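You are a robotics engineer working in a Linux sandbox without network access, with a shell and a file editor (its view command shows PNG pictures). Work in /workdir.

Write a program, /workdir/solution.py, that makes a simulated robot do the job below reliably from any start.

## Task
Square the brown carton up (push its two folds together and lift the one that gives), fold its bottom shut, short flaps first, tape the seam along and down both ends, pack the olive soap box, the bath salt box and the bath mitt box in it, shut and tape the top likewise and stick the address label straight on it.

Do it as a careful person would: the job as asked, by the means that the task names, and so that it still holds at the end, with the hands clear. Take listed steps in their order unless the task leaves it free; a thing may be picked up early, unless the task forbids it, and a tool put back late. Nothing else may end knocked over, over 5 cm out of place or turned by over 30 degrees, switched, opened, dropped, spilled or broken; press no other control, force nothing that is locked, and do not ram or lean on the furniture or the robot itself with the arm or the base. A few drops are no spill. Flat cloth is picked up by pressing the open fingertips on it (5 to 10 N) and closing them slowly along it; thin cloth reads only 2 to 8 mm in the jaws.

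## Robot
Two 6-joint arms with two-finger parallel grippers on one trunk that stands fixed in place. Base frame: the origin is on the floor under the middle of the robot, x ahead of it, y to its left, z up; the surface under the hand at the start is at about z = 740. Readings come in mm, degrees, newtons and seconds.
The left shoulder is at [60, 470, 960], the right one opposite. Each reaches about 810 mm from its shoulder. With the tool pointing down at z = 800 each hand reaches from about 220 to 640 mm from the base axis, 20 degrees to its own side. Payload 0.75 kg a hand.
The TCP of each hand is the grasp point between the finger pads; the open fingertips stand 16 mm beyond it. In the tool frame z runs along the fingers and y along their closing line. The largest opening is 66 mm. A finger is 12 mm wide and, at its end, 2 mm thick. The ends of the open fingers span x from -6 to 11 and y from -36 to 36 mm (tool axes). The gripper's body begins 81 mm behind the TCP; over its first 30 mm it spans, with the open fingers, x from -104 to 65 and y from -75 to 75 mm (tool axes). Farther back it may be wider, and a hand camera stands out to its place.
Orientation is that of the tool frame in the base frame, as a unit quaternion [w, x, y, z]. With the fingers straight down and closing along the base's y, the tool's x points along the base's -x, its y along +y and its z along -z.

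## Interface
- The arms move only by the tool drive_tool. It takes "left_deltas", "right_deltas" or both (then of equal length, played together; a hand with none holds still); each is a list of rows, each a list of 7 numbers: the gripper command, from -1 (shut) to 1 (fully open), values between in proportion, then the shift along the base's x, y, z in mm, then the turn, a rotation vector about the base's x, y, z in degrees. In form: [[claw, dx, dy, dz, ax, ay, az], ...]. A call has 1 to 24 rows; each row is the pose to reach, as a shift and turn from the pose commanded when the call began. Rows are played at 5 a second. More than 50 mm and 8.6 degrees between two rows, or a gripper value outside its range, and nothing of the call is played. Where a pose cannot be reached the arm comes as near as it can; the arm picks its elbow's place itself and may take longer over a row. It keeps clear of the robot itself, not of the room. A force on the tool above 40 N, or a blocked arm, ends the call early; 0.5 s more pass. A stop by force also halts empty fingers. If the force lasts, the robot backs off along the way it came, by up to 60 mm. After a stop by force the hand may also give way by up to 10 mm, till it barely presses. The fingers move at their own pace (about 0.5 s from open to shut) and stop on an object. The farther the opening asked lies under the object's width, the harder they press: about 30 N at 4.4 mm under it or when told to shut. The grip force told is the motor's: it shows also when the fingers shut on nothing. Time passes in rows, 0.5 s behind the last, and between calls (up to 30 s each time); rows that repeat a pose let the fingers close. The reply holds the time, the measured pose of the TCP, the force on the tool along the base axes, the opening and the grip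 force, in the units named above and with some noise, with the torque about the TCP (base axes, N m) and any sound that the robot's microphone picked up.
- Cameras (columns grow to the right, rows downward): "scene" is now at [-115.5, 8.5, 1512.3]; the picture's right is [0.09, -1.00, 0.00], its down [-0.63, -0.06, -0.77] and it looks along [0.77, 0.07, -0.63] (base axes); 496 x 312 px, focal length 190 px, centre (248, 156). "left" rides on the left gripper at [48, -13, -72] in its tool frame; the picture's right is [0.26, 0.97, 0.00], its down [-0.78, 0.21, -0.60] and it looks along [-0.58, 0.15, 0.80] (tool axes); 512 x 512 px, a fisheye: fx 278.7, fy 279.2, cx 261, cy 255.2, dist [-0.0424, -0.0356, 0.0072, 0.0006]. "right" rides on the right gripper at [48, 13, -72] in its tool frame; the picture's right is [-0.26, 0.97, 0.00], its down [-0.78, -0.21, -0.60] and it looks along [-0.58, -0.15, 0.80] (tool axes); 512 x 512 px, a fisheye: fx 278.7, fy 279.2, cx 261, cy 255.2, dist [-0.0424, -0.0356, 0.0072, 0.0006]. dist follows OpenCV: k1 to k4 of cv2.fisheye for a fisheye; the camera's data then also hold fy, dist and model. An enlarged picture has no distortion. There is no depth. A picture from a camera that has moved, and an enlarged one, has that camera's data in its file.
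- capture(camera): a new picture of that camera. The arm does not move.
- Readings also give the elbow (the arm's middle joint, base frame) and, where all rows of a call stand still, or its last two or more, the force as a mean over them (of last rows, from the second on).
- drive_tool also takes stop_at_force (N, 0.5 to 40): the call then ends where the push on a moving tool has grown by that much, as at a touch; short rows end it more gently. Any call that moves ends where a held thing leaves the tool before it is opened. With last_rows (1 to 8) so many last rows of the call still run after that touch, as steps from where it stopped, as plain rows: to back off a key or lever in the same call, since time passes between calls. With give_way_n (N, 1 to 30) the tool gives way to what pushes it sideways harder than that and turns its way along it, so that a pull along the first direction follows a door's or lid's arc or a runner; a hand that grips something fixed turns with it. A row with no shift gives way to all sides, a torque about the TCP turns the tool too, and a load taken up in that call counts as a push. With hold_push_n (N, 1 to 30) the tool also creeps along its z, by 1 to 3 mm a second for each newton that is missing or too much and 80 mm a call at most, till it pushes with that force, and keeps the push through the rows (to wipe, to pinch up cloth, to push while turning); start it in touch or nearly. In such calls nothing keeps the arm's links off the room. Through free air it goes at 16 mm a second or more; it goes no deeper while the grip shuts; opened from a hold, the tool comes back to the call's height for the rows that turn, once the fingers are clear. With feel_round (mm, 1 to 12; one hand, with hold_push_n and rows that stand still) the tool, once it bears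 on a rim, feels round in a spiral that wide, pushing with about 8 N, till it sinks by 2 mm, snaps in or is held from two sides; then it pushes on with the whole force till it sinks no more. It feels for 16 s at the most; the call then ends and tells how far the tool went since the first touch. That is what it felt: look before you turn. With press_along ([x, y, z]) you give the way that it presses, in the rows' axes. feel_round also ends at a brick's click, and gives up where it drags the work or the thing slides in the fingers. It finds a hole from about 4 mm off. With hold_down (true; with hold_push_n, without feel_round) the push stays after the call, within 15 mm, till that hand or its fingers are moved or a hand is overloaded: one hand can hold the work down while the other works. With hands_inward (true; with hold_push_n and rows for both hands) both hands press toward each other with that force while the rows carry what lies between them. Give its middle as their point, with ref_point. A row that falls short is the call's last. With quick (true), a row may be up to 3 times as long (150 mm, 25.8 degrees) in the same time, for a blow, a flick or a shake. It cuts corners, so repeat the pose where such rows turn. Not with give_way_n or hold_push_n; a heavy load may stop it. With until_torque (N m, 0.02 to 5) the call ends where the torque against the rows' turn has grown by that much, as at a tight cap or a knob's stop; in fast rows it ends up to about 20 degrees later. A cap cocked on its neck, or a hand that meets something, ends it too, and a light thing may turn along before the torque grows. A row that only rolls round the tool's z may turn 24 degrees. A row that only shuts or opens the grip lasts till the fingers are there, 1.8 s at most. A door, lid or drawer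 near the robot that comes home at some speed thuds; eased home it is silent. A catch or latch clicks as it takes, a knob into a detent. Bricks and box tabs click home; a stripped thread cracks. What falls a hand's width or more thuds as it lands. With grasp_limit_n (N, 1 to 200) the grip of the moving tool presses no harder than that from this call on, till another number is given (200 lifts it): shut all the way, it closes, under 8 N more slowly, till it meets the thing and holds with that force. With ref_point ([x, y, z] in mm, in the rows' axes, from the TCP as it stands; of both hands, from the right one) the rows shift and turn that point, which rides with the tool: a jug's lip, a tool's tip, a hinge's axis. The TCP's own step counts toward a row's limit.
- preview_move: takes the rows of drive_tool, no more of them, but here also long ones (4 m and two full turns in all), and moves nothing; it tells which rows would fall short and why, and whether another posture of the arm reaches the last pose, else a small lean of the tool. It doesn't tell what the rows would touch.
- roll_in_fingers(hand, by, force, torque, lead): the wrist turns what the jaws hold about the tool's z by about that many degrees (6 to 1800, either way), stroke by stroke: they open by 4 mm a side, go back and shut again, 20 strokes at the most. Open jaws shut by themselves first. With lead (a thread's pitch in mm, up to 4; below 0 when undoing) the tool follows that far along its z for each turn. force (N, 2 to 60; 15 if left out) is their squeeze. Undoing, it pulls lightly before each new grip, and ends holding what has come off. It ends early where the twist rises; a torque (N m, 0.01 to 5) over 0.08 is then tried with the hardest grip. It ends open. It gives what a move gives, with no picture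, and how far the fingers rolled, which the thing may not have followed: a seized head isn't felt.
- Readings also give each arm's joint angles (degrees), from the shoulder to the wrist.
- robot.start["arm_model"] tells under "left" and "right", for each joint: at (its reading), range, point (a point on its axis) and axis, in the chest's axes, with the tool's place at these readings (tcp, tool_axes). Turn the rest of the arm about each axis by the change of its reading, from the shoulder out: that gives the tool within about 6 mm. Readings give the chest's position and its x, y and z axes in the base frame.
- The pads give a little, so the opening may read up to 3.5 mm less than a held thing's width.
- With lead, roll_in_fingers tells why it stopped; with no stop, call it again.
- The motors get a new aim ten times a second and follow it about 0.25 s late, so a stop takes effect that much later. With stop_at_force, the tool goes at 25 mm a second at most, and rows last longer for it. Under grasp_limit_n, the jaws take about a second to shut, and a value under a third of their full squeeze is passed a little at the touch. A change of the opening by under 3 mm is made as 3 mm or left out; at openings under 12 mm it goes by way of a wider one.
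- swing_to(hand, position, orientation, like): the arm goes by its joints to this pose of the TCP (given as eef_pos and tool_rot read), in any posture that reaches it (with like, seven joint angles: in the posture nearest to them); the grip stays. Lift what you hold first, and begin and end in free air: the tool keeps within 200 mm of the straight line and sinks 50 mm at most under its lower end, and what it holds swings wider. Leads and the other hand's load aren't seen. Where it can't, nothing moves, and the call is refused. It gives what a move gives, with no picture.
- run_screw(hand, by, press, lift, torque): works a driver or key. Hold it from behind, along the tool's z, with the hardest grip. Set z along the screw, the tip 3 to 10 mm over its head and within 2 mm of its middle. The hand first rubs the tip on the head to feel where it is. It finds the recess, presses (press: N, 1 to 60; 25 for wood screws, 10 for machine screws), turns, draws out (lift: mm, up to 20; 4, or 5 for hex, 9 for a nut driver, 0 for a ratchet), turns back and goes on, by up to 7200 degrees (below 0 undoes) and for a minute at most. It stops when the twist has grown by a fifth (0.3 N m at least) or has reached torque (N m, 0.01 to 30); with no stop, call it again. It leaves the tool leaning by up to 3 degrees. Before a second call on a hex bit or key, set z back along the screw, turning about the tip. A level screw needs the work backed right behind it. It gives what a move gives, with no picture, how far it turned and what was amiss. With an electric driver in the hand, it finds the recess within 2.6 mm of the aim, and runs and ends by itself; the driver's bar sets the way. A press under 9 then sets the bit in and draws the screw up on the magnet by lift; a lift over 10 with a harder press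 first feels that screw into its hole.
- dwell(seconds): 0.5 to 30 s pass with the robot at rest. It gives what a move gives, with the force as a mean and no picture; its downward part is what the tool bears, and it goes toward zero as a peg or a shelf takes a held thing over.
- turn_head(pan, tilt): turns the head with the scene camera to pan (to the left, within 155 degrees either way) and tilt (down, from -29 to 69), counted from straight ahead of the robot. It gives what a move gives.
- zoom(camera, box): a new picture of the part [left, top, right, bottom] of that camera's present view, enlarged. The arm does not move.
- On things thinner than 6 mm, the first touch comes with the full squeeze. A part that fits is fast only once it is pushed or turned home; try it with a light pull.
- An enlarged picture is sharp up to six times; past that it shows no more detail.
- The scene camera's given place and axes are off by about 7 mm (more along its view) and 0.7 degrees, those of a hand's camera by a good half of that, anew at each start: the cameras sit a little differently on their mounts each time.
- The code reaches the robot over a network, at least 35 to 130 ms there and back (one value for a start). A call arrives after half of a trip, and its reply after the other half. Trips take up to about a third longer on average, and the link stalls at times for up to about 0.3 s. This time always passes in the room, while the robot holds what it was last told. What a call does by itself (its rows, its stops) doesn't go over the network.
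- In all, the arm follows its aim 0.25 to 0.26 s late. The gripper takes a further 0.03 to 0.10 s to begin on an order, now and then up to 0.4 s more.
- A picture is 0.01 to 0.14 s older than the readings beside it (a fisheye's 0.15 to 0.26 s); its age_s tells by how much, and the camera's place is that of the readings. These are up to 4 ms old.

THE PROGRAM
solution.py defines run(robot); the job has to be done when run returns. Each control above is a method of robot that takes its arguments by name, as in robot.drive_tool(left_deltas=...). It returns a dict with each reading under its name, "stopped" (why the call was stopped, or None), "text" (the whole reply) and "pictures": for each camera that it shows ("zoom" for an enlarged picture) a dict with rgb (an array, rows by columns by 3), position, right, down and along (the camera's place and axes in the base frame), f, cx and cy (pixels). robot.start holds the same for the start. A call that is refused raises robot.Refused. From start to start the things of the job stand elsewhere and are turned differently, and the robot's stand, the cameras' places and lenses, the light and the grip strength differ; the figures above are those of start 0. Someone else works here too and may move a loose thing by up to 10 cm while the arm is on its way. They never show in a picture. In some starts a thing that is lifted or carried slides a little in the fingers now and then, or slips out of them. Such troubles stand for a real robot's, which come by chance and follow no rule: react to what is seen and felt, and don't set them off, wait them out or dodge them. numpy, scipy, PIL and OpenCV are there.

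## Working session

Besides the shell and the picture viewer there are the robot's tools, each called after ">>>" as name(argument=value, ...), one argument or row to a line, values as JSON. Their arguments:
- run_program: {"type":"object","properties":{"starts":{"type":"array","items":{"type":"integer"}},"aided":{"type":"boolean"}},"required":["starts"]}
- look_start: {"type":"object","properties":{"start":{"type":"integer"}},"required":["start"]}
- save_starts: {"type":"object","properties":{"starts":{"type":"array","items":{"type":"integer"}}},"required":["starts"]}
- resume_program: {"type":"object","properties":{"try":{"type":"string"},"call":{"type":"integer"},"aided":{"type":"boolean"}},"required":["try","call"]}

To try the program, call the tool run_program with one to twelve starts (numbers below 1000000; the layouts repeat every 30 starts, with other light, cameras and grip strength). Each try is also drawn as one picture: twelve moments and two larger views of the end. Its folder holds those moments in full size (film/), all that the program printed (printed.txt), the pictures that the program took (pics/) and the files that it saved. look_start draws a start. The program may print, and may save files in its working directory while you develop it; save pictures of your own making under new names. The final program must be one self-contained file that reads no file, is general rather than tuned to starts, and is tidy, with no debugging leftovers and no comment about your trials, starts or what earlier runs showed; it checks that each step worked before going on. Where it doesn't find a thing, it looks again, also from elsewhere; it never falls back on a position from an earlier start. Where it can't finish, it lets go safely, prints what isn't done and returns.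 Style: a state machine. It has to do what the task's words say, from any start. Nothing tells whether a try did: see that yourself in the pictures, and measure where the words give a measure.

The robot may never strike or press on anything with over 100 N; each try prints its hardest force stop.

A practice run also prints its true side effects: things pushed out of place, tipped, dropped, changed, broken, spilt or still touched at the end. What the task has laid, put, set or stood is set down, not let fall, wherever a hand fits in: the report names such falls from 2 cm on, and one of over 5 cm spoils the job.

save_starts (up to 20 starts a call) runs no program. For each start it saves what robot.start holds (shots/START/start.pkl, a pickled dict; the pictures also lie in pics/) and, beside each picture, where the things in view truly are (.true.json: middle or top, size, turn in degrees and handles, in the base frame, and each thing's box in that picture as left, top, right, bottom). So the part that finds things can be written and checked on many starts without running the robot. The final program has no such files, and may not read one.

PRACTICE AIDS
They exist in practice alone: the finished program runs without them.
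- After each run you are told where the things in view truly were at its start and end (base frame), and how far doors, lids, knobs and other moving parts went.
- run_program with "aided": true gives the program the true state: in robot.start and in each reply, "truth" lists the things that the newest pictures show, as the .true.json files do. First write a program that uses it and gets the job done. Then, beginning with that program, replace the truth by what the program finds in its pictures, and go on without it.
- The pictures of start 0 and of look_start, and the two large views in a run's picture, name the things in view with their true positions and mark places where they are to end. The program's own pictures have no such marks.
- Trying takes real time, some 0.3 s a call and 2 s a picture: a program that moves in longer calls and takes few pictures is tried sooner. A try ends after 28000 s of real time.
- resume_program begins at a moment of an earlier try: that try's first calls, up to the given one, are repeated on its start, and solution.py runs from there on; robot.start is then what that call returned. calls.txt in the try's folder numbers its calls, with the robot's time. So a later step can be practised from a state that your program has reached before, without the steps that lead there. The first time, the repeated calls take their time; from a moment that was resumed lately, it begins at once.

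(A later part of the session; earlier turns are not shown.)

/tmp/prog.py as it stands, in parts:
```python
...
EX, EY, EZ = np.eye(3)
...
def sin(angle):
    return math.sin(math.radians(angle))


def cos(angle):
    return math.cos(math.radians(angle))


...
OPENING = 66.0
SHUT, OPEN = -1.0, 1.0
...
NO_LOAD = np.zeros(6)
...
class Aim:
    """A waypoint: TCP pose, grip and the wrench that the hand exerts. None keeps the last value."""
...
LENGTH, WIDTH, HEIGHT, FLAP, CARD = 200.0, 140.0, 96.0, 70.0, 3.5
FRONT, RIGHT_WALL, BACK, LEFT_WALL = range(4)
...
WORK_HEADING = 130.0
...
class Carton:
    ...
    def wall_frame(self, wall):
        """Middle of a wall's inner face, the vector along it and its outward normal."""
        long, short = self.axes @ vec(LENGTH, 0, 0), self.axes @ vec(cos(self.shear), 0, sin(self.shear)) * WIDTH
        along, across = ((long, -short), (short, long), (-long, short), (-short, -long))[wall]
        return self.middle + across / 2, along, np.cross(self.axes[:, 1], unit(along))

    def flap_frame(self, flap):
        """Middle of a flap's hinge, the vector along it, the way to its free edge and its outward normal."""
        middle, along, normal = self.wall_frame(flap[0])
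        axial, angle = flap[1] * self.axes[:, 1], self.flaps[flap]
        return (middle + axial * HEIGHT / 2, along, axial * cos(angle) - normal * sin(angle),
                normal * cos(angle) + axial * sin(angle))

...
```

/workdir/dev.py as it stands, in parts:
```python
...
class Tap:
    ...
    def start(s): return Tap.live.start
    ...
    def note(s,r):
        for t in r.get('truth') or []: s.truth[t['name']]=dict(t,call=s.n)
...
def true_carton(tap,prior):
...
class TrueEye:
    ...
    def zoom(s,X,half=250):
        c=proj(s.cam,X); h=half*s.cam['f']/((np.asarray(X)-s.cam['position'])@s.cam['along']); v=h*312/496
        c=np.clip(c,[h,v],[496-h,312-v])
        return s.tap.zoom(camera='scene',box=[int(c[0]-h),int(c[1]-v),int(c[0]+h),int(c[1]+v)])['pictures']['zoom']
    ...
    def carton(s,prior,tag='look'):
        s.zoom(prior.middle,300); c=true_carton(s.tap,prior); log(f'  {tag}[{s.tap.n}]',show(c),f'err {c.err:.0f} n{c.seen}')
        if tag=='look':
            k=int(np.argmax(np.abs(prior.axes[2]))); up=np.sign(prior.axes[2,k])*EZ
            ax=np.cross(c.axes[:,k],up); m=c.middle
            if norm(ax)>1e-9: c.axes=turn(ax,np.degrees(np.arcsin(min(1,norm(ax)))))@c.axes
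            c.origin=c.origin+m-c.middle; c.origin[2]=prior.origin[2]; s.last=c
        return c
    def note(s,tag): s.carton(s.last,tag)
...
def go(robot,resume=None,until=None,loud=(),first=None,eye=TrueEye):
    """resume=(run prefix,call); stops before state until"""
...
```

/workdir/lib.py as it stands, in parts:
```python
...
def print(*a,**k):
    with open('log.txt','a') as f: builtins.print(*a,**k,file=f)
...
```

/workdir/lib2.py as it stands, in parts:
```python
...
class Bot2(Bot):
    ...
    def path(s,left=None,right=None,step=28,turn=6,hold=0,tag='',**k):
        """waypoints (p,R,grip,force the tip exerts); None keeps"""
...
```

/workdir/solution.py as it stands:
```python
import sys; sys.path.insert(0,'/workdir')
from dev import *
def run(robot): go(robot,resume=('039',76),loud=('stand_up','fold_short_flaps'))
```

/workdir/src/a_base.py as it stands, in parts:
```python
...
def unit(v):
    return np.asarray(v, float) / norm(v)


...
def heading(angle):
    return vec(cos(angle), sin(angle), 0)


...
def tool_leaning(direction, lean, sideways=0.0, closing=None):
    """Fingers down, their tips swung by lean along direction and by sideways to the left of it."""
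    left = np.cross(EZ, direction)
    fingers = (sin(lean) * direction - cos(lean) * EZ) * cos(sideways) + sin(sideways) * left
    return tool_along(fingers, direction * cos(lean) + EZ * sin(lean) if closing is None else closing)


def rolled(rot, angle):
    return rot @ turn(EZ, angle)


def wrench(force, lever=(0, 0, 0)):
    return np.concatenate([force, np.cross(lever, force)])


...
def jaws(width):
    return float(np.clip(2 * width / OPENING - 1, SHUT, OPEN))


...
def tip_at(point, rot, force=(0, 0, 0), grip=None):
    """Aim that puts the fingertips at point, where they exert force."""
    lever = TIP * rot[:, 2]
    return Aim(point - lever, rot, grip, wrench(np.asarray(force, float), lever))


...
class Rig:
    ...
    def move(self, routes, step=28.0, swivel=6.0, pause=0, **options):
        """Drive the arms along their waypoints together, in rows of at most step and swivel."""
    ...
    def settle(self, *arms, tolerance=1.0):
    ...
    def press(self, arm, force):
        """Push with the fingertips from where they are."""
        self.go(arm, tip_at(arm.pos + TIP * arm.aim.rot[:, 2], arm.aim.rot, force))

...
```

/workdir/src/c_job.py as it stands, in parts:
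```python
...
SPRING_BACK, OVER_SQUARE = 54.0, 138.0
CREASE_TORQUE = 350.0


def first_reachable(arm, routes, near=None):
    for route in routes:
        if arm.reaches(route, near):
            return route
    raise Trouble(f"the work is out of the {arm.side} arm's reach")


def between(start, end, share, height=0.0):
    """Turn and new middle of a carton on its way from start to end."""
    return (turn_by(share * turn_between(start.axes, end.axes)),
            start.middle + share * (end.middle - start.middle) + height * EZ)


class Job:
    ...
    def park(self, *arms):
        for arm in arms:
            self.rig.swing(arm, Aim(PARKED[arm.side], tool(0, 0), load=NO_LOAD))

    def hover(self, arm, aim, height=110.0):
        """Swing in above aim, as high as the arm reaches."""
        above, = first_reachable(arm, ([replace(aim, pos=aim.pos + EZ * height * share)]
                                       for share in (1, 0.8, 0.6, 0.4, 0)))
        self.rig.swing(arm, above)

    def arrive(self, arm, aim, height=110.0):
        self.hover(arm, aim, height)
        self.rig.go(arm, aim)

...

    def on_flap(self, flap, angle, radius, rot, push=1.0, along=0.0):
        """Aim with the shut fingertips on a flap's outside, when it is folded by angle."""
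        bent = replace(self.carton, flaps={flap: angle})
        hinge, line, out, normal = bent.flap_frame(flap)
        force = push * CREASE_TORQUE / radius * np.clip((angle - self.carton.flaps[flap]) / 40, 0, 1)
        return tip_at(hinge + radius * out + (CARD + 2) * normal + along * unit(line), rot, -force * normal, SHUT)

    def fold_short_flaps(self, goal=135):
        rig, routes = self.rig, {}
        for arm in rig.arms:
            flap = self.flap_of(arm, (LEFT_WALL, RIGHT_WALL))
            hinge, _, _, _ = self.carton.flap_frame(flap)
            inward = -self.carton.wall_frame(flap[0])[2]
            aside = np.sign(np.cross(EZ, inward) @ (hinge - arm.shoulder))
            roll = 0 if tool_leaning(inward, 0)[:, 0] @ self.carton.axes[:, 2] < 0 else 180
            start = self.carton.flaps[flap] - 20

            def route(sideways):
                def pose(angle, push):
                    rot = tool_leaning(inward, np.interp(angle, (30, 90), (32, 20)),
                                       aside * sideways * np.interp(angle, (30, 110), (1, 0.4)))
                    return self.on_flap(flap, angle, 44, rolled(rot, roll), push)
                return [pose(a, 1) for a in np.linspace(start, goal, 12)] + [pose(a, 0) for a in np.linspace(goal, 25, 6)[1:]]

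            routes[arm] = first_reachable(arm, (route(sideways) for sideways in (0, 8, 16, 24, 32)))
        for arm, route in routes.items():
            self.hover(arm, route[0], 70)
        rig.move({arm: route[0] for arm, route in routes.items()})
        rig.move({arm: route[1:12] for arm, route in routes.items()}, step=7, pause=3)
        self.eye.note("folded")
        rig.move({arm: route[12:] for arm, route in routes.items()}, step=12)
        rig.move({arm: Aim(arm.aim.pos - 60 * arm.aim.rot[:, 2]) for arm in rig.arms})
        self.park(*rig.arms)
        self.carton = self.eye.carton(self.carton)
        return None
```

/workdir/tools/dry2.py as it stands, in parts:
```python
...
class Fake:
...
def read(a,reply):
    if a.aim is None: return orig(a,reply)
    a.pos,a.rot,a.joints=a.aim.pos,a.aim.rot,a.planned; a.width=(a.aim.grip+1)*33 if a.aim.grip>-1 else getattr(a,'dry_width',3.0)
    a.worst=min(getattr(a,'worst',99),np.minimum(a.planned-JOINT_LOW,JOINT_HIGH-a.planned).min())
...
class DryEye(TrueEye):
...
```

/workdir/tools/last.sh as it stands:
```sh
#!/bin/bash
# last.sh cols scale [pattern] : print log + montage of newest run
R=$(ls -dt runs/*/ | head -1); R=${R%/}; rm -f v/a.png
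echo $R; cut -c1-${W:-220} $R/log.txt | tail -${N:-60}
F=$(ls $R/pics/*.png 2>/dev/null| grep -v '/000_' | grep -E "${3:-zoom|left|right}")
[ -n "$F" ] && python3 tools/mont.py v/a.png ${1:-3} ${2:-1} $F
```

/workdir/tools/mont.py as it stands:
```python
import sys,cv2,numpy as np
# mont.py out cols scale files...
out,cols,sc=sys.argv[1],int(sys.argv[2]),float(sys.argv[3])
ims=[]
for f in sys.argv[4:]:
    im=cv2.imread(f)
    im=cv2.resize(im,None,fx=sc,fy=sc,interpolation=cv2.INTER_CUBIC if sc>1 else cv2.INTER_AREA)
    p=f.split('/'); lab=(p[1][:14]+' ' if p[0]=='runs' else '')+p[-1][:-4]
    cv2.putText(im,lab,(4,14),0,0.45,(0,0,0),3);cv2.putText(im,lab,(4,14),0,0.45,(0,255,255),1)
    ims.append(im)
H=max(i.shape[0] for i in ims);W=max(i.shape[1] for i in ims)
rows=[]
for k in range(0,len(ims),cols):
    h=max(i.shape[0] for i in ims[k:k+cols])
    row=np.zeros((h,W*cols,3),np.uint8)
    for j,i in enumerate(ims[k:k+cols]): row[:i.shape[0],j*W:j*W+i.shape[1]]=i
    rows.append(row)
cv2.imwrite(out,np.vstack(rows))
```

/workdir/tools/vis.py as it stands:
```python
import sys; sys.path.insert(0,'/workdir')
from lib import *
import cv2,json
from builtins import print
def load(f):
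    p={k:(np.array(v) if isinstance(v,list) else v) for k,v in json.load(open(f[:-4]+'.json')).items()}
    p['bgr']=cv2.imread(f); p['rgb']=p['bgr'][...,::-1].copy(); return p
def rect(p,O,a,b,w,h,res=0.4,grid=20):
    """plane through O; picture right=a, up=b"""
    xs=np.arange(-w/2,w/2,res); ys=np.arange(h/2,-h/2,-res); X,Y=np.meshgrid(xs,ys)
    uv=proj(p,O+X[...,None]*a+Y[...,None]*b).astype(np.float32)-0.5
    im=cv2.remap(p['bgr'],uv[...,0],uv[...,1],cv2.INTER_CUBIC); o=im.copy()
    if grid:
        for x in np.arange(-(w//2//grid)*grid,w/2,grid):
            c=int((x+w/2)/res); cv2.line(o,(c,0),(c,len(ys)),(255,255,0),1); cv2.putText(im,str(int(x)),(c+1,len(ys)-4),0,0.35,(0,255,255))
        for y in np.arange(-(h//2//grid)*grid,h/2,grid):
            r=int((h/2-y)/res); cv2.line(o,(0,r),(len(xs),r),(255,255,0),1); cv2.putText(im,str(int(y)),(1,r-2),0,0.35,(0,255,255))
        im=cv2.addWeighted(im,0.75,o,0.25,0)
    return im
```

View /workdir/v/a.png

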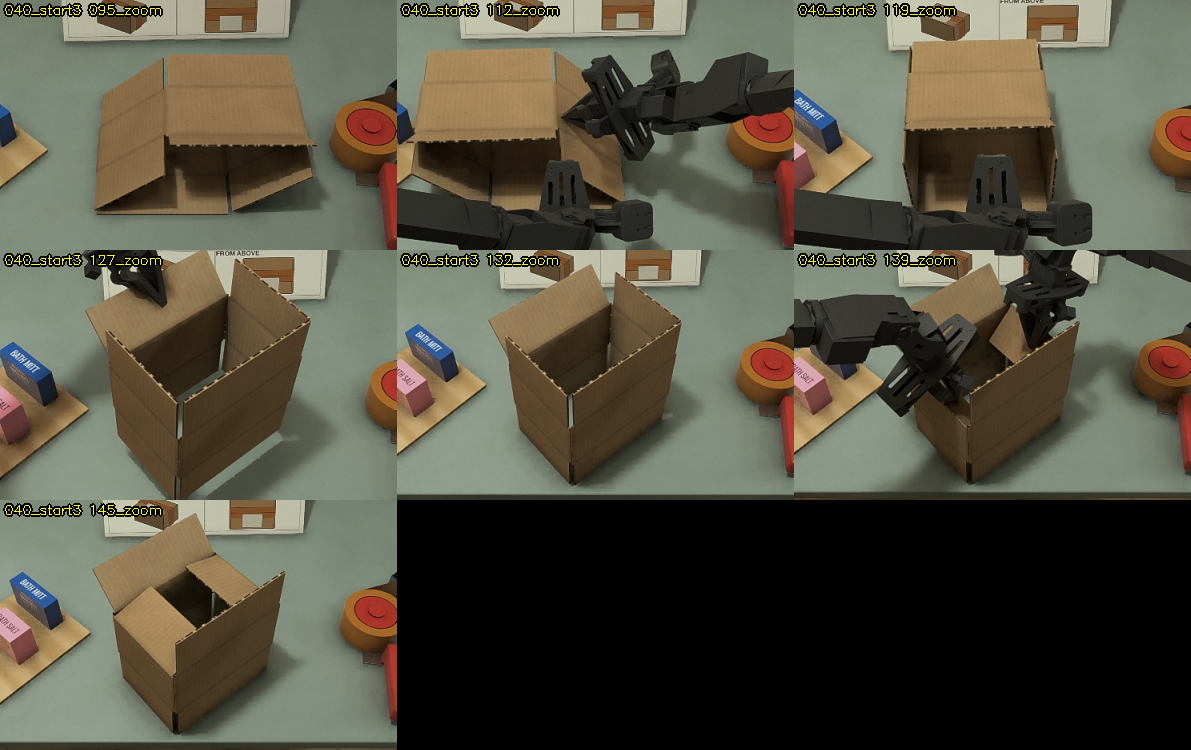

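```bash
cd /workdir
cat runs/033*/solution.py | cut -c1-260; cut -c1-170 runs/033*/log.txt | tail -22; ls runs/033*/pics runs/034*/pics | tr '\n' ' '; cat tools/plan.py | cut -c1-240
```

```text
import sys; sys.path.insert(0,'/workdir')
from lib2 import *
def run(robot):
    b=Bot2(robot,('031',24)); b.cut=400
    t=hd(170)
    def tell():
        t=b.truth['red tape gun']; print('  gun',ii(t['centre']),t['yaw'],t['tilt'],[k for k in b.truth if 'tape' in k and 'gun' not in k],ii(b.q('right')))
    b.rel('right',(0,0,-62)); tell()
    k=dict(hold_push_n=8,press_along=[0,0,-1])
    b.rel('right',(0,0,0),hold=8,**k); tell()
    for d in (20,30,50):
        b.rel('right',t*d,step=6,**k); tell(); b.shot('left')
    b.rel('right',t*30+EZ*30,step=6); tell(); b.shot('left'); b.zoom(V(450,-180,760),160)
    b.rel('right',(0,-40,10),step=6); tell(); b.zoom(V(450,-180,760),160)
[25]  R p(454,-157,965) e(-0.6,2.9,5.9) F(0,0,0) f(2,1,1) w22 
  gun (491,-170,920) -5.0 91 [] (26,11,113,81,33,50)
[26]  R p(456,-154,959) e(1.2,5.7,-0.2) F(0,-1,6) f(-11,-11,10) w22 
  gun (494,-168,915) -5.0 91 [] (26,12,114,86,33,45)
[27]  R p(440,-154,956) e(4.9,2.7,-3.4) F(7,3,3) f(-18,-15,15) w22 
  gun (481,-167,914) -6.0 91 [] (27,10,118,91,32,37)
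[29]  R p(412,-149,950) e(6.5,2.6,-9.3) F(6,2,4) f(-27,-26,25) w22 
  gun (457,-163,913) -8.0 90 [] (31,8,123,99,30,30)
[31]  R p(362,-139,940) e(5.3,4.0,-19.8) F(6,3,5) f(-40,-46,43) w24 
  gun (411,-154,909) -11.0 88 [] (37,4,132,115,27,17)
[33]  R p(328,-136,954) e(0.7,1.6,-35.2) F(6,4,-5) f(-44,-58,59) w22 
  gun (367,-150,914) -8.0 90 [] (42,-3,135,109,21,30)
[36]  R p(327,-176,960) e(-0.4,1.9,-39.6) F(7,6,-7) f(-53,-64,70) w22 
  gun (363,-190,916) -8.0 90 [] (35,-8,139,96,26,39)
runs/033_start3/pics: 032_zoom.json 032_zoom.png 037_left.json 037_left.png 039_left.json 039_left.png 042_left.json 042_left.png 044_left.json 044_left.png 045_zoom.json 045_zoom.png 047_zoom.json 047_zoom.png  runs/034_start3/pics: 049_zoom.json 049_zoom.png 051_zoom.json 051_zoom.png 055_left.json 055_left.png import sys; sys.path.insert(0,'/workdir'); sys.path.insert(0,'/workdir/tools')
from vis import *
import json,glob,cv2,numpy as np
from builtins import print
out=[];K=5.
for s in range(30):
    f=sorted(glob.glob(f'/workdir/shots/{s}/pics/*scene.png'))[0]; p=load(f)
    d=json.load(open(f.replace('.png','.true.json'))); d=d if isinstance(d,list) else d['things']
    X,Y=np.meshgrid(np.arange(900,150,-K),np.arange(700,-700,-K),indexing='ij')
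    uv=proj(p,np.stack([X,Y,X*0+740],-1)).astype(np.float32)
    im=cv2.remap(p['rgb'],uv[...,0],uv[...,1],cv2.INTER_CUBIC)[...,::-1].copy()
    px=lambda q:(int((700-q[1])/K),int((900-q[0])/K))
    for t in d:
        if 'size' in t and 'centre' in t:
            a=hd(t['yaw']); b=hd(t['yaw']+90); c=V(*t['centre']); L,W=t['size'][:2]
            if t['name']=='brown carton': c=c+70*a; L,W=340,236
            cv2.polylines(im,[np.array([px(c+i*a*L/2+j*b*W/2) for i,j in((1,1),(1,-1),(-1,-1),(-1,1))])],True,(0,255,0),1)
    cv2.drawMarker(im,px((400,0)),(0,0,255),0,9)
    cv2.putText(im,str(s),(3,14),0,0.5,(0,255,255),2); out.append(im)
cv2.imwrite('/workdir/v/a.png',np.vstack([np.hstack(out[i:i+5]) for i in range(0,30,5)]))
```

```bash
cd /workdir; cat runs/031*/solution.py | cut -c1-260; cut -c1-170 runs/031*/log.txt | tail -18; python3 tools/mont.py v/a.png 3 0.85 runs/033*/pics/032_zoom.png runs/034*/pics/0{49,51}_zoom.png runs/033*/pics/039_left.png $(ls runs/03[01]*/pics/*zoom.png | head -2)
```

```text
import sys; sys.path.insert(0,'/workdir')
from lib2 import *
def run(robot):
    b=Bot2(robot,('030',16)); b.cut=200
    C=V(481,24,740); yaw=-89; u=hd(yaw); v=hd(yaw+90)
    G0=rot(EZ,-8); g0=V(432,-338,769); tau=25
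    Rg=G0.T@b.ori('right'); pg=G0.T@(b.pos('right')-g0)-V(137,-51,0); com=V(20,-5,0)-V(137,-51,0)
    def gun(X,t,lean,F=V(0,0,0)):
        Z=np.cross(t,-EZ); A=-math.sin(math.radians(lean))*t-math.cos(math.radians(lean))*EZ
        G=np.column_stack([A,np.cross(Z,A),Z]); return at(X,G,F)
    def at(X,G,F=V(0,0,0),w=5): return (X+G@pg,G@Rg,None,wrench(w*EZ,G@(com-pg))+wrench(F,-G@pg))
    def tell():
        t=b.truth['red tape gun']; print('  gun',ii(t['centre']),t['yaw'],t['tilt'],[k for k in b.truth if 'tape' in k and 'gun' not in k],ii(b.q('right')))
    X0=g0+G0@V(137,-51,0)
    b.path(right=[at(X0+EZ*5,G0),at(X0+EZ*100,G0)],step=15); b.shot('scene'); tell()
    Rs=rot(EY,11)
    Rg=Rs.T@Rg; pg=V(-191,33,0)+Rs.T@(pg-V(-191,33,0))
    b.quiet=True
    Rl=tool(-60,30,0); Pl=C-50*u+EZ*(9+14)
    b.swing('left',Pl+EZ*80,Rl); b.go('left',Pl+EZ*5,g=-1); b.go('left',Pl,F=(0,0,-15),step=4)
    b.quiet=False
    t=hd(170); S=C+200*u+5*v+EZ*(12+12)
    b.path(right=[at(V(560,-250,900),rot(EZ,40)),gun(S+EZ*60,t,20)]); b.zoom(S+EZ*90,260); tell()
    b.path(right=[gun(S+EZ*6,t,20),gun(S,t,20,-8*EZ)],step=8); b.zoom(S+EZ*40,160); tell()
    for d in (20,50,100):
        b.path(right=[gun(S+t*d,t,20,-8*EZ)],step=6); tell()
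    b.zoom(S+t*50+EZ*40,200)
    for l in (0,-20,-35,-45,-55):
        b.path(right=[gun(S+t*100+EZ*(0 if l>-40 else (-l-40)*1.2),t,l,-4*EZ)],turn=4); tell()
    b.zoom(S+t*50+EZ*40,200)
    b.path(right=[gun(S+t*130+EZ*40,t,-55)],step=8); b.zoom(S+t*50+EZ*40,200)
  gun (488,-172,915) -8.0 90 [] (26,11,114,80,34,52)
[27]  R p(435,-157,960) e(-0.4,-0.8,-1.5) F(8,4,-1) f(1,1,-3) w22 
  gun (471,-171,914) -9.0 90 [] (27,9,117,83,32,49)
[28]  R p(406,-152,960) e(-0.1,-1.0,-1.8) F(8,3,-1) f(0,0,-2) w22 
  gun (443,-166,915) -9.0 90 [] (31,5,122,86,29,46)
[29]  R p(357,-144,959) e(0.2,-0.8,-2.1) F(6,4,-1) f(-1,-1,-1) w22 
  gun (394,-157,914) -9.0 90 [] (37,-1,130,94,24,42)
[31]  R p(425,-154,961) e(-0.6,0.3,-1.0) F(-6,-4,-3) f(0,0,2) w22 
  gun (443,-166,907) 172.0 90 [] (25,12,111,70,45,75)
[32]  R p(490,-167,938) e(0.2,-0.6,-0.6) F(-10,-2,-3) f(0,0,1) w22 
  gun (489,-175,883) 170.0 91 [] (17,29,89,64,65,92)
[33]  R p(530,-174,908) e(-0.7,-0.6,0.9) F(-12,-2,-2) f(2,1,0) w22 
  gun (516,-180,855) 170.0 92 [] (14,44,71,64,77,105)
[34]  R p(553,-177,889) e(-0.3,0.2,2.1) F(-14,-3,0) f(1,1,0) w22 
  gun (529,-181,840) 170.0 93 [] (12,55,56,66,86,115)
[35]  R p(575,-181,882) e(3.9,-0.8,13.2) F(-12,-2,6) f(0,1,-4) w22 
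  gun (542,-185,838) 170.0 94 [] (11,67,38,70,94,128)
[37]  R p(542,-172,896) e(0.8,3.8,5.4) F(19,4,-10) f(-2,-1,4) w22 
```

View /workdir/v/a.png

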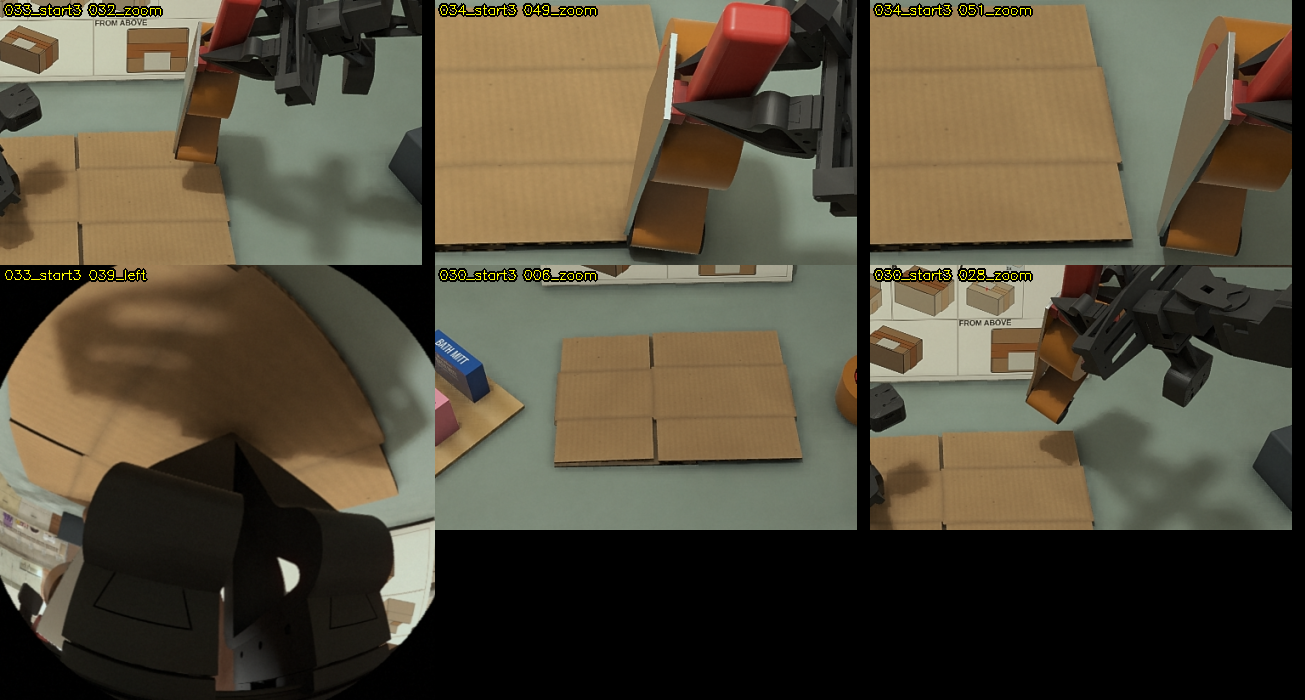

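```bash
cd /workdir; python3 - <<'E'
s=open('src/c_job.py').read()
s=s.replace('''        self.carton = self.eye.carton(self.carton)
        return None
''','''        self.carton = self.eye.carton(self.carton)
        return "fold_long_flaps"

    @property
    def seam(self):
        """Middle of the shut flaps' outside, the way that the tape runs, and the way across it to the far flap."""
        u = self.carton.axes[:, 0]
        run = u * np.sign(u @ heading(WORK_HEADING))
        return self.carton.middle + (HEIGHT / 2 + 2 * CARD) * EZ, run, np.cross(run, EZ)

    def fold_long_flaps(self):
        rig, left, right = self.rig, self.left, self.right
        _, run, across = self.seam
        far, near = sorted(((wall, self.end) for wall in (FRONT, BACK)),
                           key=lambda flap: -self.carton.wall_frame(flap[0])[2] @ across)

        def angles(flap):
            rest = self.carton.flaps[flap]
            return [rest - 22, *np.linspace(rest, rest + 40, 4), *np.linspace(rest + 40, 88, 7)[1:]]

        def straddling(angle, rot):
            hinge, _, out, normal = replace(self.carton, flaps={far: angle}).flap_frame(far)
            force = CREASE_TORQUE / 55 * np.clip((angle - self.carton.flaps[far]) / 40, 0, 1)
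            finger = hinge + 55 * out + CARD * normal + 15 * min(sin(angle), 0) * -across + 4 * EZ
            return tip_at(finger - STRADDLE / 2 * across + 45 * run, rot, -force * normal - min(force, 2) * out, jaws(STRADDLE))

        routes = {
            left: first_reachable(left, ([straddling(a, tool_leaning(-run, lean, closing=-across * flip)) for a in angles(far)]
                                         for lean in (45, 52) for flip in (-1,))),
            right: first_reachable(right, ([self.on_flap(near, a, 48, tool_leaning(across, 45, sideways), shift=-20 * run)
                                            for a in angles(near)] for sideways in (20, 10, 0)))}
        for arm, route in routes.items():
            self.hover(arm, route[0], 70)
        rig.move({arm: route[0] for arm, route in routes.items()})
        rig.move({arm: route[1:7] for arm, route in routes.items()}, step=7)
        self.eye.note("half")
        rig.move({arm: route[7:] for arm, route in routes.items()}, step=6, pause=2)
        self.eye.note("shut")
        rig.press(left, -16 * EZ)
        rig.go(right, Aim(right.aim.pos + 12 * EZ, load=NO_LOAD), Aim(right.aim.pos + 40 * EZ - 50 * across))
        self.park(right)
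        self.carton = self.eye.carton(replace(self.carton, flaps={**self.carton.flaps, far: 88.0, near: 88.0}))
        return "take_gun"

    def take_gun(self):
        return None
''')
s=s.replace("push=1.0, along=0.0):","push=1.0, shift=0.0):").replace("+ along * unit(line), rot","+ shift, rot").replace("hinge, line, out, normal = bent","hinge, _, out, normal = bent")
s=s.replace("CREASE_TORQUE = 350.0","CREASE_TORQUE = 350.0\nSTRADDLE = 34.0")
open('src/c_job.py','w').write(s)
s=open('dev.py').read()
s=s.replace("""        s.zoom(prior.middle,300); c=true_carton(s.tap,prior);""","""        s.zoom(prior.middle,300); c=true_carton(s.tap,prior)
        if c.seen<3: s.zoom(prior.middle+40*EZ,130); d=true_carton(s.tap,c); c=d if d.seen>2 else c
        if 1:""")
open('dev.py','w').write(s)
E
V=1 python3 tools/dry2.py 3 | tail -3; cat > solution.py <<'E'
import sys; sys.path.insert(0,'/workdir')
from dev import *
def run(robot): go(robot,resume=('040',118),first='fold_long_flaps',loud='all')
E
tail -5 runs/040*/calls.txt | cut -c1-150; grep -n "zoom" runs/040*/calls.txt | cut -c1-100 | tail -4; ls runs/040*/pics | tr '\n' ' '
```

```text
== fold_long_flaps @90
== take_gun @98
== None @98
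114 211.3 s drive_tool
115 212.6 s drive_tool
116 215.4 s swing_to
117 217.6 s swing_to
118 217.6 s zoom
102:102 188.1 s zoom
107:107 196.3 s zoom
113:113 208.7 s zoom
118:118 217.6 s zoom
095_zoom.json 095_zoom.png 112_zoom.json 112_zoom.png 119_zoom.json 119_zoom.png 127_zoom.json 127_zoom.png 132_zoom.json 132_zoom.png 139_zoom.json 139_zoom.png 145_zoom.json 145_zoom.png 
```

>>> resume_program(
  try="040_start3",
  call=118,
  aided=true,
)

```text
start 3: the program ran to its end; ended at 237 s after 11 calls; force stops 0; side effects: parcel back is still touched; parcel left bottom is still touched; parcel back bottom is still touched; picture: runs/041_start3/film.png
truly, at the start (base frame, mm): olive soap box middle [395.0, 375.0, 776.0], turned -132.0 degrees; brown carton inside top [439.0, 23.0, 813.0], turned -89.0 degrees; bath salt box middle [426.0, 293.0, 781.0], turned -132.0 degrees; bath mitt box middle [507.0, 267.0, 779.0], turned -132.0 degrees; address label middle [475.0, -552.0, 815.0], turned -69.0 degrees; brown carton back bottom flap middle [400.0, -118.0, 751.0], turned to 0.0 degrees (shut 90.0, open 0.0); brown carton back wall middle [484.0, -116.0, 751.0], turned to 178.0 degrees (shut 90.0, open 0.0); brown carton front bottom flap middle [397.0, 22.0, 742.0], turned to 0.0 degrees (shut 90.0, open 0.0); brown carton left bottom flap middle [400.0, 52.0, 748.0], turned to 0.0 degrees (shut 90.0, open 0.0); brown carton left wall middle [480.0, 54.0, 748.0], turned to 2.0 degrees (shut 90.0, open 0.0); brown carton back top flap middle [568.0, -114.0, 751.0], turned to 0.0 degrees (shut 90.0, open 0.0); red tape gun middle [432.0, -338.0, 769.0], turned -8.0 degrees; gift board middle [439.0, 308.0, 744.0], turned -132.0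 degrees; brown carton front top flap middle [565.0, 26.0, 742.0], turned to 0.0 degrees (shut 90.0, open 0.0); brown carton left top flap middle [560.0, 56.0, 748.0], turned to 0.0 degrees (shut 90.0, open 0.0)
truly, at the end (base frame, mm): brown carton middle [356.0, -85.0, 893.0], turned -29.0 degrees; olive soap box middle [395.0, 375.0, 776.0], turned -132.0 degrees; brown carton inside top [394.0, -15.0, 915.0], turned -29.0 degrees; bath salt box middle [426.0, 293.0, 781.0], turned -132.0 degrees; bath mitt box middle [507.0, 267.0, 779.0], turned -132.0 degrees; address label middle [475.0, -552.0, 815.0], turned -69.0 degrees; brown carton back bottom flap middle [439.0, 54.0, 935.0], turned to -2.1 degrees (shut 90.0, open 0.0); brown carton back wall middle [428.0, 33.0, 855.0], turned to 92.8 degrees (shut 90.0, open 0.0); brown carton left bottom flap middle [337.0, 13.0, 911.0], turned to 100.6 degrees (shut 90.0, open 0.0); brown carton left wall middle [303.0, 23.0, 874.0], turned to 87.2 degrees (shut 90.0, open 0.0); brown carton right bottom flap middle [459.0, -44.0, 925.0], turned to 75.8 degrees (shut 90.0, open 0.0); brown carton back top flap middle [417.0, 13.0, 774.0], turned to 0.2 degrees (shut 90.0, open 0.0); brown carton front bottom flap middle [366.0, -66.0, 974.0], turned to -0.9 degrees (shut 90.0, open 0.0); brown carton left top flap middle [292.0, 4.0, 797.0], turned to 0.0 degrees (shut 90.0, open 0.0); brown carton right wall middle [482.0, -75.0, 874.0], turned to 87.2 degrees (shut 90.0, open 0.0); brown carton front top flap middle [345.0, -106.0, 813.0], turned to -1.3 degrees (shut 90.0, open 0.0)
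truly, parts that move: brown carton back bottom flap turns from 90 (shut) to 0 (open) degrees: 0 at the start, -71.9 to 12 on the way, -2.1 at the end; brown carton back wall turns from 90 (shut) to 0 (open) degrees: 178 at the start, 45 to 178 on the way, 92.8 at the end; brown carton front bottom flap turns from 90 (shut) to 0 (open) degrees: 0 at the start, -0.9 to 9.9 on the way, -0.9 at the end; brown carton left bottom flap turns from 90 (shut) to 0 (open) degrees: 0 at the start, 0 to 136.9 on the way, 100.6 at the end; brown carton left wall turns from 90 (shut) to 0 (open) degrees: 2 at the start, 2 to 135 on the way, 87.2 at the end; brown carton back top flap turns from 90 (shut) to 0 (open) degrees: 0 at the start, 0 to 9.4 on the way, 0.2 at the end; brown carton front top flap turns from 90 (shut) to 0 (open) degrees: 0 at the start, -7.4 to 1.2 on the way, -1.3 at the end; brown carton left top flap turns from 90 (shut) to 0 (open) degrees: 0 at the start, 0 to 0 on the way, 0 at the end
```

```bash
cd /workdir; N=120 tools/last.sh 3 0.8 zoom
```

```text
runs/041_start3
== fold_long_flaps @118
[119] swing L p(430,103,1014) e[-0.5 -0.2  1.1] F(0,-1,4) w0.0 
[120] swing R p(317,-105,1029) e[ 0.3 -0.2  0.1] F(1,0,3) w0.0 
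[121] drive L p(430,103,948) e[-0.8  0.2  4.4] F(1,0,5) w34.0 R p(316,-104,960) e[-0.4  0.7  1.1] F(0,0,3) w0.0 
[122] drive L p(377,61,970) e[13.4 13.6 -1.6] F(2,12,12) w35.8 R p(373,-82,939) e[ 10.5 -15.3  -8.9] F(-10,-18,6) w0.0 
  half[123] mid(421,-11,859) u-21 uz=-0 vz=-90 th=90 B(10,76,12,74) T(-1,0,2,0) err 5 n11
[124] drive L p(394,71,932) e[54.9 43.5  5.1] F(3,18,19) w37.2 R p(381,-78,914) e[ 10.1 -18.8 -10.1] F(-6,-19,13) w0.0 
  shut[125] mid(424,-2,858) u-21 uz=-0 vz=-90 th=90 B(1,77,12,75) T(-7,0,9,0) err 5 n11
[126] drive L p(393,83,912) e[ -1.4  12.  -20.3] F(-1,3,12) w34.6 
[127] drive R p(333,-92,963) e[ 0.1  0.1 -0.9] F(5,7,-3) w0.0 
[128] swing R p(250,-650,1100) e[ 0.4  0.3 -0.4] F(1,-1,-4) w0.0 
  look[129] mid(392,-26,874) u-29 uz=-0 vz=-75 th=87 B(-1,76,-2,101) T(-1,0,0,0) err 5 n11
== take_gun @129
== None @129
```

View /workdir/v/a.png

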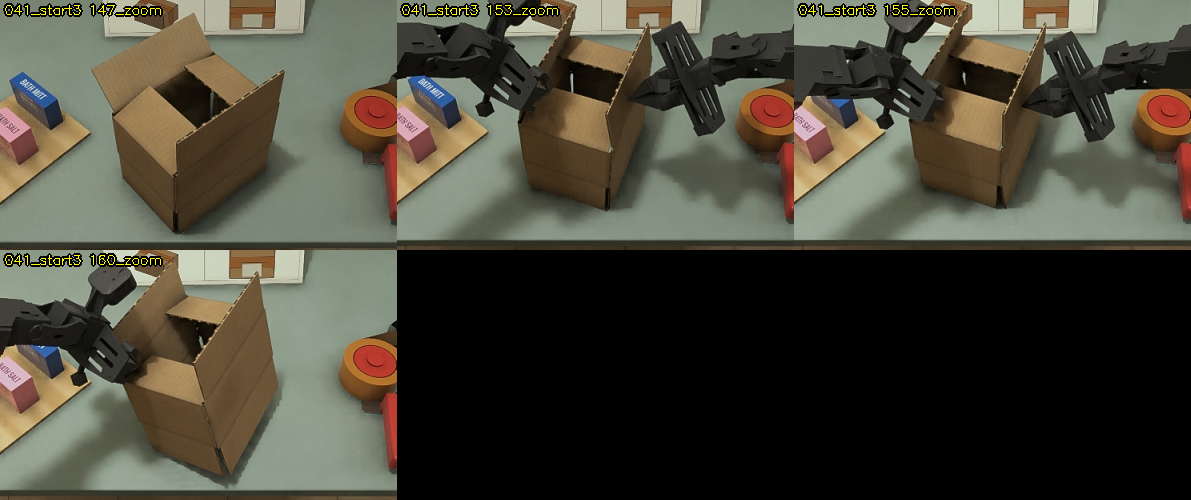

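```bash
cd /workdir
python3 - <<'E'
s=open('src/c_job.py').read()
old=s[s.index("    def fold_long_flaps(self):"):s.index("    def take_gun")]
new='''    def long_flaps(self):
        """The one toward the right arm, then the far one."""
        across = self.seam[2]
        return sorted(((wall, self.end) for wall in (FRONT, BACK)),
                      key=lambda flap: self.carton.wall_frame(flap[0])[2] @ across)

    def fold_angles(self, flap):
        rest = self.carton.flaps[flap]
        return [rest - 22, *np.linspace(rest, 88, 10)]

    def fold_near_flap(self):
        """The left hand keeps both short flaps down while the right one folds a long flap over them."""
        rig, left, right = self.rig, self.left, self.right
        top, run, across = self.seam
        near, far = self.long_flaps()
        rim = top - 2 * CARD * EZ + 22 * across

        def holding(lean):
            rot = rolled(tool_leaning(-run, lean), 180)
            low = rim - (42 - OPENING / 2 * cos(lean)) * run - (7 + OPENING / 2 * sin(lean)) * EZ
            return [tip_at(low + 100 * EZ, rot, grip=OPEN), tip_at(low + 45 * EZ, rot), tip_at(low, rot, -9 * EZ)]

        hold = first_reachable(left, (holding(lean) for lean in (14, 18, 22, 26)))
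        fold = first_reachable(right, ([self.on_flap(near, a, 42, rolled(tool_leaning(across, 55, sideways), 90), shift=10 * run)
                                        for a in self.fold_angles(near)] for sideways in (15, 8, 0)))
        self.hover(left, hold[0], 30)
        rig.go(left, *hold[:2])
        rig.settle(left, tolerance=1.5)
        rig.go(left, hold[2], step=9)
        self.eye.note("held")
        self.arrive(right, fold[0], 70)
        brace = [replace(hold[2], load=wrench(-9 * EZ - 0.6 * (aim.load[:3] @ across) * across)) for aim in fold]
        rig.move({right: fold[1:], left: brace[1:]}, step=7, pause=1)
        self.eye.note("near")
        rig.press(right, -18 * EZ)
        rig.go(left, *hold[1::-1], step=14)
        self.carton = self.eye.carton(replace(self.carton, flaps={**self.carton.flaps, near: 88.0}))
        return "fold_far_flap"

    def fold_far_flap(self):
        """The left hand folds the last flap, and ends with a finger on either side of the seam."""
        rig, left, right = self.rig, self.left, self.right
        _, run, across = self.seam
        near, far = self.long_flaps()

        def straddling(angle, rot):
            hinge, _, out, normal = replace(self.carton, flaps={far: angle}).flap_frame(far)
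            force = crease_force(angle - self.carton.flaps[far], 55)
            finger = hinge + 55 * out + CARD * normal - 15 * min(sin(angle), 0) * across + 4 * EZ
            return tip_at(finger - STRADDLE / 2 * across + 38 * run, rot, -force * normal - min(force, 2) * out, jaws(STRADDLE))

        fold = first_reachable(left, ([straddling(a, tool_leaning(-run, lean, closing=across)) for a in self.fold_angles(far)]
                                      for lean in (45, 52)))
        rig.go(left, replace(fold[0], pos=fold[0].pos + 60 * EZ), fold[0], swivel=8)
        pressing = right.aim
        brace = [replace(pressing, load=pressing.load - wrench(0.5 * (aim.load[:3] @ across) * across)) for aim in fold]
        rig.move({left: fold[1:], right: brace[1:]}, step=7, pause=1)
        self.eye.note("far")
        rig.press(left, -18 * EZ)
        rig.go(right, Aim(right.aim.pos + 12 * EZ, load=NO_LOAD), Aim(right.aim.pos + 40 * EZ - 50 * across))
        self.park(right)
        self.carton = self.eye.carton(replace(self.carton, flaps={**self.carton.flaps, far: 88.0}))
        return "take_gun"

'''
s=s.replace(old,new).replace('return "fold_long_flaps"','return "fold_near_flap"')
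old=s[s.index("        force = push * CREASE"):s.index("    def fold_short_flaps")]
new='''        force = push * crease_force(angle - self.carton.flaps[flap], radius)
        corner = 6 * abs(rot[:, 0] @ normal) + 2 * abs(rot[:, 1] @ normal)
        return tip_at(hinge + radius * out + (CARD + corner) * normal + shift, rot, -force * normal, SHUT)

'''
s=s.replace(old,new)
s=s.replace('''def between(''','''def crease_force(bend, radius):
    return CREASE_TORQUE / radius * float(np.clip(bend / SPRING_BACK, 0, 1))


def between(''')
open('src/c_job.py','w').write(s)
E
cat > tools/dryres.py <<'E'
"""dry-run solution.py's resume offline: dryres.py run call first"""
import sys,os; a=sys.argv[1:]; sys.argv=sys.argv[:1]; exec(open('/workdir/tools/dry2.py').read())
open('log.txt','w').close()
TrueEye.carton=DryEye.carton; TrueEye.note=DryEye.note
st=pickle.load(open('/workdir/shots/3/start.pkl','rb')); st['truth']=[]
job=go(Fake(st),resume=(a[0],int(a[1])),first=a[2] if len(a)>2 else None,until=os.environ.get('U'))
print(open('log.txt').read()); print([(a.side,round(getattr(a,'worst',99))) for a in job.rig.arms])
E
python3 tools/dryres.py 040 118 fold_near_flap; python3 - <<'E'
import sys; sys.path.insert(0,'/workdir')
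from dev import *
print(rolled(tool_leaning(EX,55,0),90)[:,0], tool_leaning(EX,45,closing=np.cross(-EX,EZ))[:,0])
E
```

```text
== fold_near_flap @118
== fold_far_flap @126
== take_gun @132
== None @132

[('left', 20), ('right', 27)]
[0.6 0.  0.8] [-0.7  0.  -0.7]
```

```bash
cd /workdir; sed -i 's/rolled(tool_leaning(across, 55, sideways), 90)/rolled(tool_leaning(across, 55, sideways), -90)/' src/c_job.py; python3 tools/dryres.py 040 118 fold_near_flap; sed -i 's/fold_long_flaps/fold_near_flap/' solution.py
```

```text
== fold_near_flap @118
== fold_far_flap @126
== take_gun @132
== None @132

[('left', 20), ('right', 27)]
```

>>> resume_program(
  try="040_start3",
  call=118,
  aided=true,
)

```text
start 3: the program ran to its end; ended at 254 s after 22 calls; force stops 0; side effects: parcel back is still touched; parcel back bottom is still touched; picture: runs/042_start3/film.png
truly, at the start (base frame, mm): olive soap box middle [395.0, 375.0, 776.0], turned -132.0 degrees; brown carton inside top [439.0, 23.0, 813.0], turned -89.0 degrees; bath salt box middle [426.0, 293.0, 781.0], turned -132.0 degrees; bath mitt box middle [507.0, 267.0, 779.0], turned -132.0 degrees; address label middle [475.0, -552.0, 815.0], turned -69.0 degrees; brown carton back bottom flap middle [400.0, -118.0, 751.0], turned to 0.0 degrees (shut 90.0, open 0.0); brown carton back wall middle [484.0, -116.0, 751.0], turned to 178.0 degrees (shut 90.0, open 0.0); brown carton front bottom flap middle [397.0, 22.0, 742.0], turned to 0.0 degrees (shut 90.0, open 0.0); brown carton left bottom flap middle [400.0, 52.0, 748.0], turned to 0.0 degrees (shut 90.0, open 0.0); brown carton left wall middle [480.0, 54.0, 748.0], turned to 2.0 degrees (shut 90.0, open 0.0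); brown carton back top flap middle [568.0, -114.0, 751.0], turned to 0.0 degrees (shut 90.0, open 0.0); red tape gun middle [432.0, -338.0, 769.0], turned -8.0 degrees; gift board middle [439.0, 308.0, 744.0], turned -132.0 degrees; brown carton front top flap middle [565.0, 26.0, 742.0], turned to 0.0 degrees (shut 90.0, open 0.0); brown carton left top flap middle [560.0, 56.0, 748.0], turned to 0.0 degrees (shut 90.0, open 0.0)
truly, at the end (base frame, mm): brown carton middle [361.0, -77.0, 859.0], turned -30.0 degrees; olive soap box middle [395.0, 375.0, 776.0], turned -132.0 degrees; brown carton inside top [397.0, -14.0, 900.0], turned -30.0 degrees; bath salt box middle [426.0, 293.0, 781.0], turned -132.0 degrees; bath mitt box middle [507.0, 267.0, 779.0], turned -132.0 degrees; address label middle [475.0, -552.0, 815.0], turned -69.0 degrees; brown carton back bottom flap middle [446.0, 57.0, 938.0], turned to -22.6 degrees (shut 90.0, open 0.0); brown carton back wall middle [439.0, 44.0, 857.0], turned to 92.8 degrees (shut 90.0, open 0.0); brown carton left bottom flap middle [342.0, 16.0, 900.0], turned to 93.3 degrees (shut 90.0, open 0.0); brown carton left wall middle [312.0, 35.0, 858.0], turned to 87.2 degrees (shut 90.0, open 0.0); brown carton right bottom flap middle [459.0, -48.0, 911.0], turned to 75.8 degrees (shut 90.0, open 0.0); brown carton back top flap middle [443.0, 52.0, 774.0], turned to -15.1 degrees (shut 90.0, open 0.0); brown carton front bottom flap middle [361.0, -76.0, 943.0], turned to -1.1 degrees (shut 90.0, open 0.0); brown carton left top flap middle [311.0, 34.0, 778.0], turned to 0.0 degrees (shut 90.0, open 0.0); brown carton right wall middle [488.0, -67.0, 858.0], turned to 87.2 degrees (shut 90.0, open 0.0);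 brown carton front top flap middle [363.0, -74.0, 775.0], turned to 6.8 degrees (shut 90.0, open 0.0)
truly, parts that move: brown carton back bottom flap turns from 90 (shut) to 0 (open) degrees: 0 at the start, -49.9 to 11 on the way, -22.6 at the end; brown carton back wall turns from 90 (shut) to 0 (open) degrees: 178 at the start, 90 to 178 on the way, 92.8 at the end; brown carton front bottom flap turns from 90 (shut) to 0 (open) degrees: 0 at the start, -6.5 to 0 on the way, -1.1 at the end; brown carton left bottom flap turns from 90 (shut) to 0 (open) degrees: 0 at the start, 0 to 106.3 on the way, 93.3 at the end; brown carton left wall turns from 90 (shut) to 0 (open) degrees: 2 at the start, 2 to 90 on the way, 87.2 at the end; brown carton back top flap turns from 90 (shut) to 0 (open) degrees: 0 at the start, -15.1 to 1.6 on the way, -15.1 at the end; brown carton front top flap turns from 90 (shut) to 0 (open) degrees: 0 at the start, -2.3 to 6.8 on the way, 6.8 at the end; brown carton left top flap turns from 90 (shut) to 0 (open) degrees: 0 at the start, 0 to 0 on the way, 0 at the end
```

```bash
cd /workdir; N=120 tools/last.sh 3 0.8 zoom
```

```text
runs/042_start3
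== fold_near_flap @118
[119] swing L p(397,-8,1019) e[-2.6 -0.3  0.7] F(-10,13,-5) w0.0 
[120] drive L p(397,-6,952) e[-2.3  1.2  0.7] F(12,-18,2) w65.5 
[121] drive L p(397,-6,951) e[-1.9  1.3 -0.4] F(-2,3,-2) w65.5 
[122] drive L p(398,-8,954) e[-0.7 -0.   2.9] F(-10,14,-5) w65.5 
[123] drive L p(399,-8,952) e[ 0.  -0.5  0.1] F(-10,14,-3) w65.5 
[124] drive L p(399,-5,893) e[ -0.4   2.7 -13.3] F(2,-2,6) w65.7 
  held[125] mid(378,-14,859) u-49 uz=0 vz=-90 th=90 B(0,107,-42,105) T(0,0,1,0) err 5 n11
[126] swing R p(293,-81,1021) e[-0.4  0.   0.2] F(-1,0,4) w0.0 
[127] drive R p(293,-81,952) e[0.1 0.4 1.2] F(1,0,2) w0.0 
[128] drive L p(405,1,887) e[  5.6   8.7 -19.7] F(-1,7,2) w65.2 R p(338,-43,912) e[ -4.9  -3.2 -13.3] F(-6,-7,4) w0.0 
  near[129] mid(405,20,859) u-46 uz=0 vz=-90 th=87 B(-6,116,-42,102) T(-2,0,2,0) err 6 n11
[130] drive R p(330,-53,881) e[ -8.7 -10.2 -30.7] F(1,0,4) w0.0 
[131] drive L p(402,-7,1005) e[ 2.5  0.3 -1.7] F(-11,15,-6) w65.5 
  look[132] mid(399,16,859) u-46 uz=0 vz=-90 th=88 B(-1,76,-42,74) T(0,0,0,0) err 6 n11
== fold_far_flap @132
[133] drive L p(457,127,945) e[ 6.  -3.7  2.4] F(1,-1,6) w33.5 
[134] drive L p(398,70,929) e[32.8 21.8  2.1] F(4,4,9) w34.9 R p(327,-58,874) e[-11.2 -15.3 -37.3] F(-3,-6,2) w0.0 
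[135] drive L p(399,71,922) e[33.8 22.9 -4.8] F(4,4,8) w34.9 R p(327,-58,874) e[-11.5 -15.4 -37.6] F(-2,-4,2) w0.0 
  far[136] mid(406,-1,859) u-30 uz=-0 vz=-90 th=90 B(-1,76,6,89) T(1,0,-1,0) err 5 n11
[137] drive L p(401,72,917) e[ 2.   1.5 -5.3] F(-6,4,27) w34.0 
[138] drive R p(302,-77,951) e[-0.5  0.4 -0.8] F(5,7,-3) w0.0 
[139] swing R p(251,-650,1100) e[ 0.7  0.1 -0.2] F(2,1,-3) w0.0 
  look[140] mid(400,-16,858) u-30 uz=-0 vz=-89 th=87 B(-1,76,-23,93) T(7,0,-15,0) err 6 n11
== take_gun @140
== None @140
```

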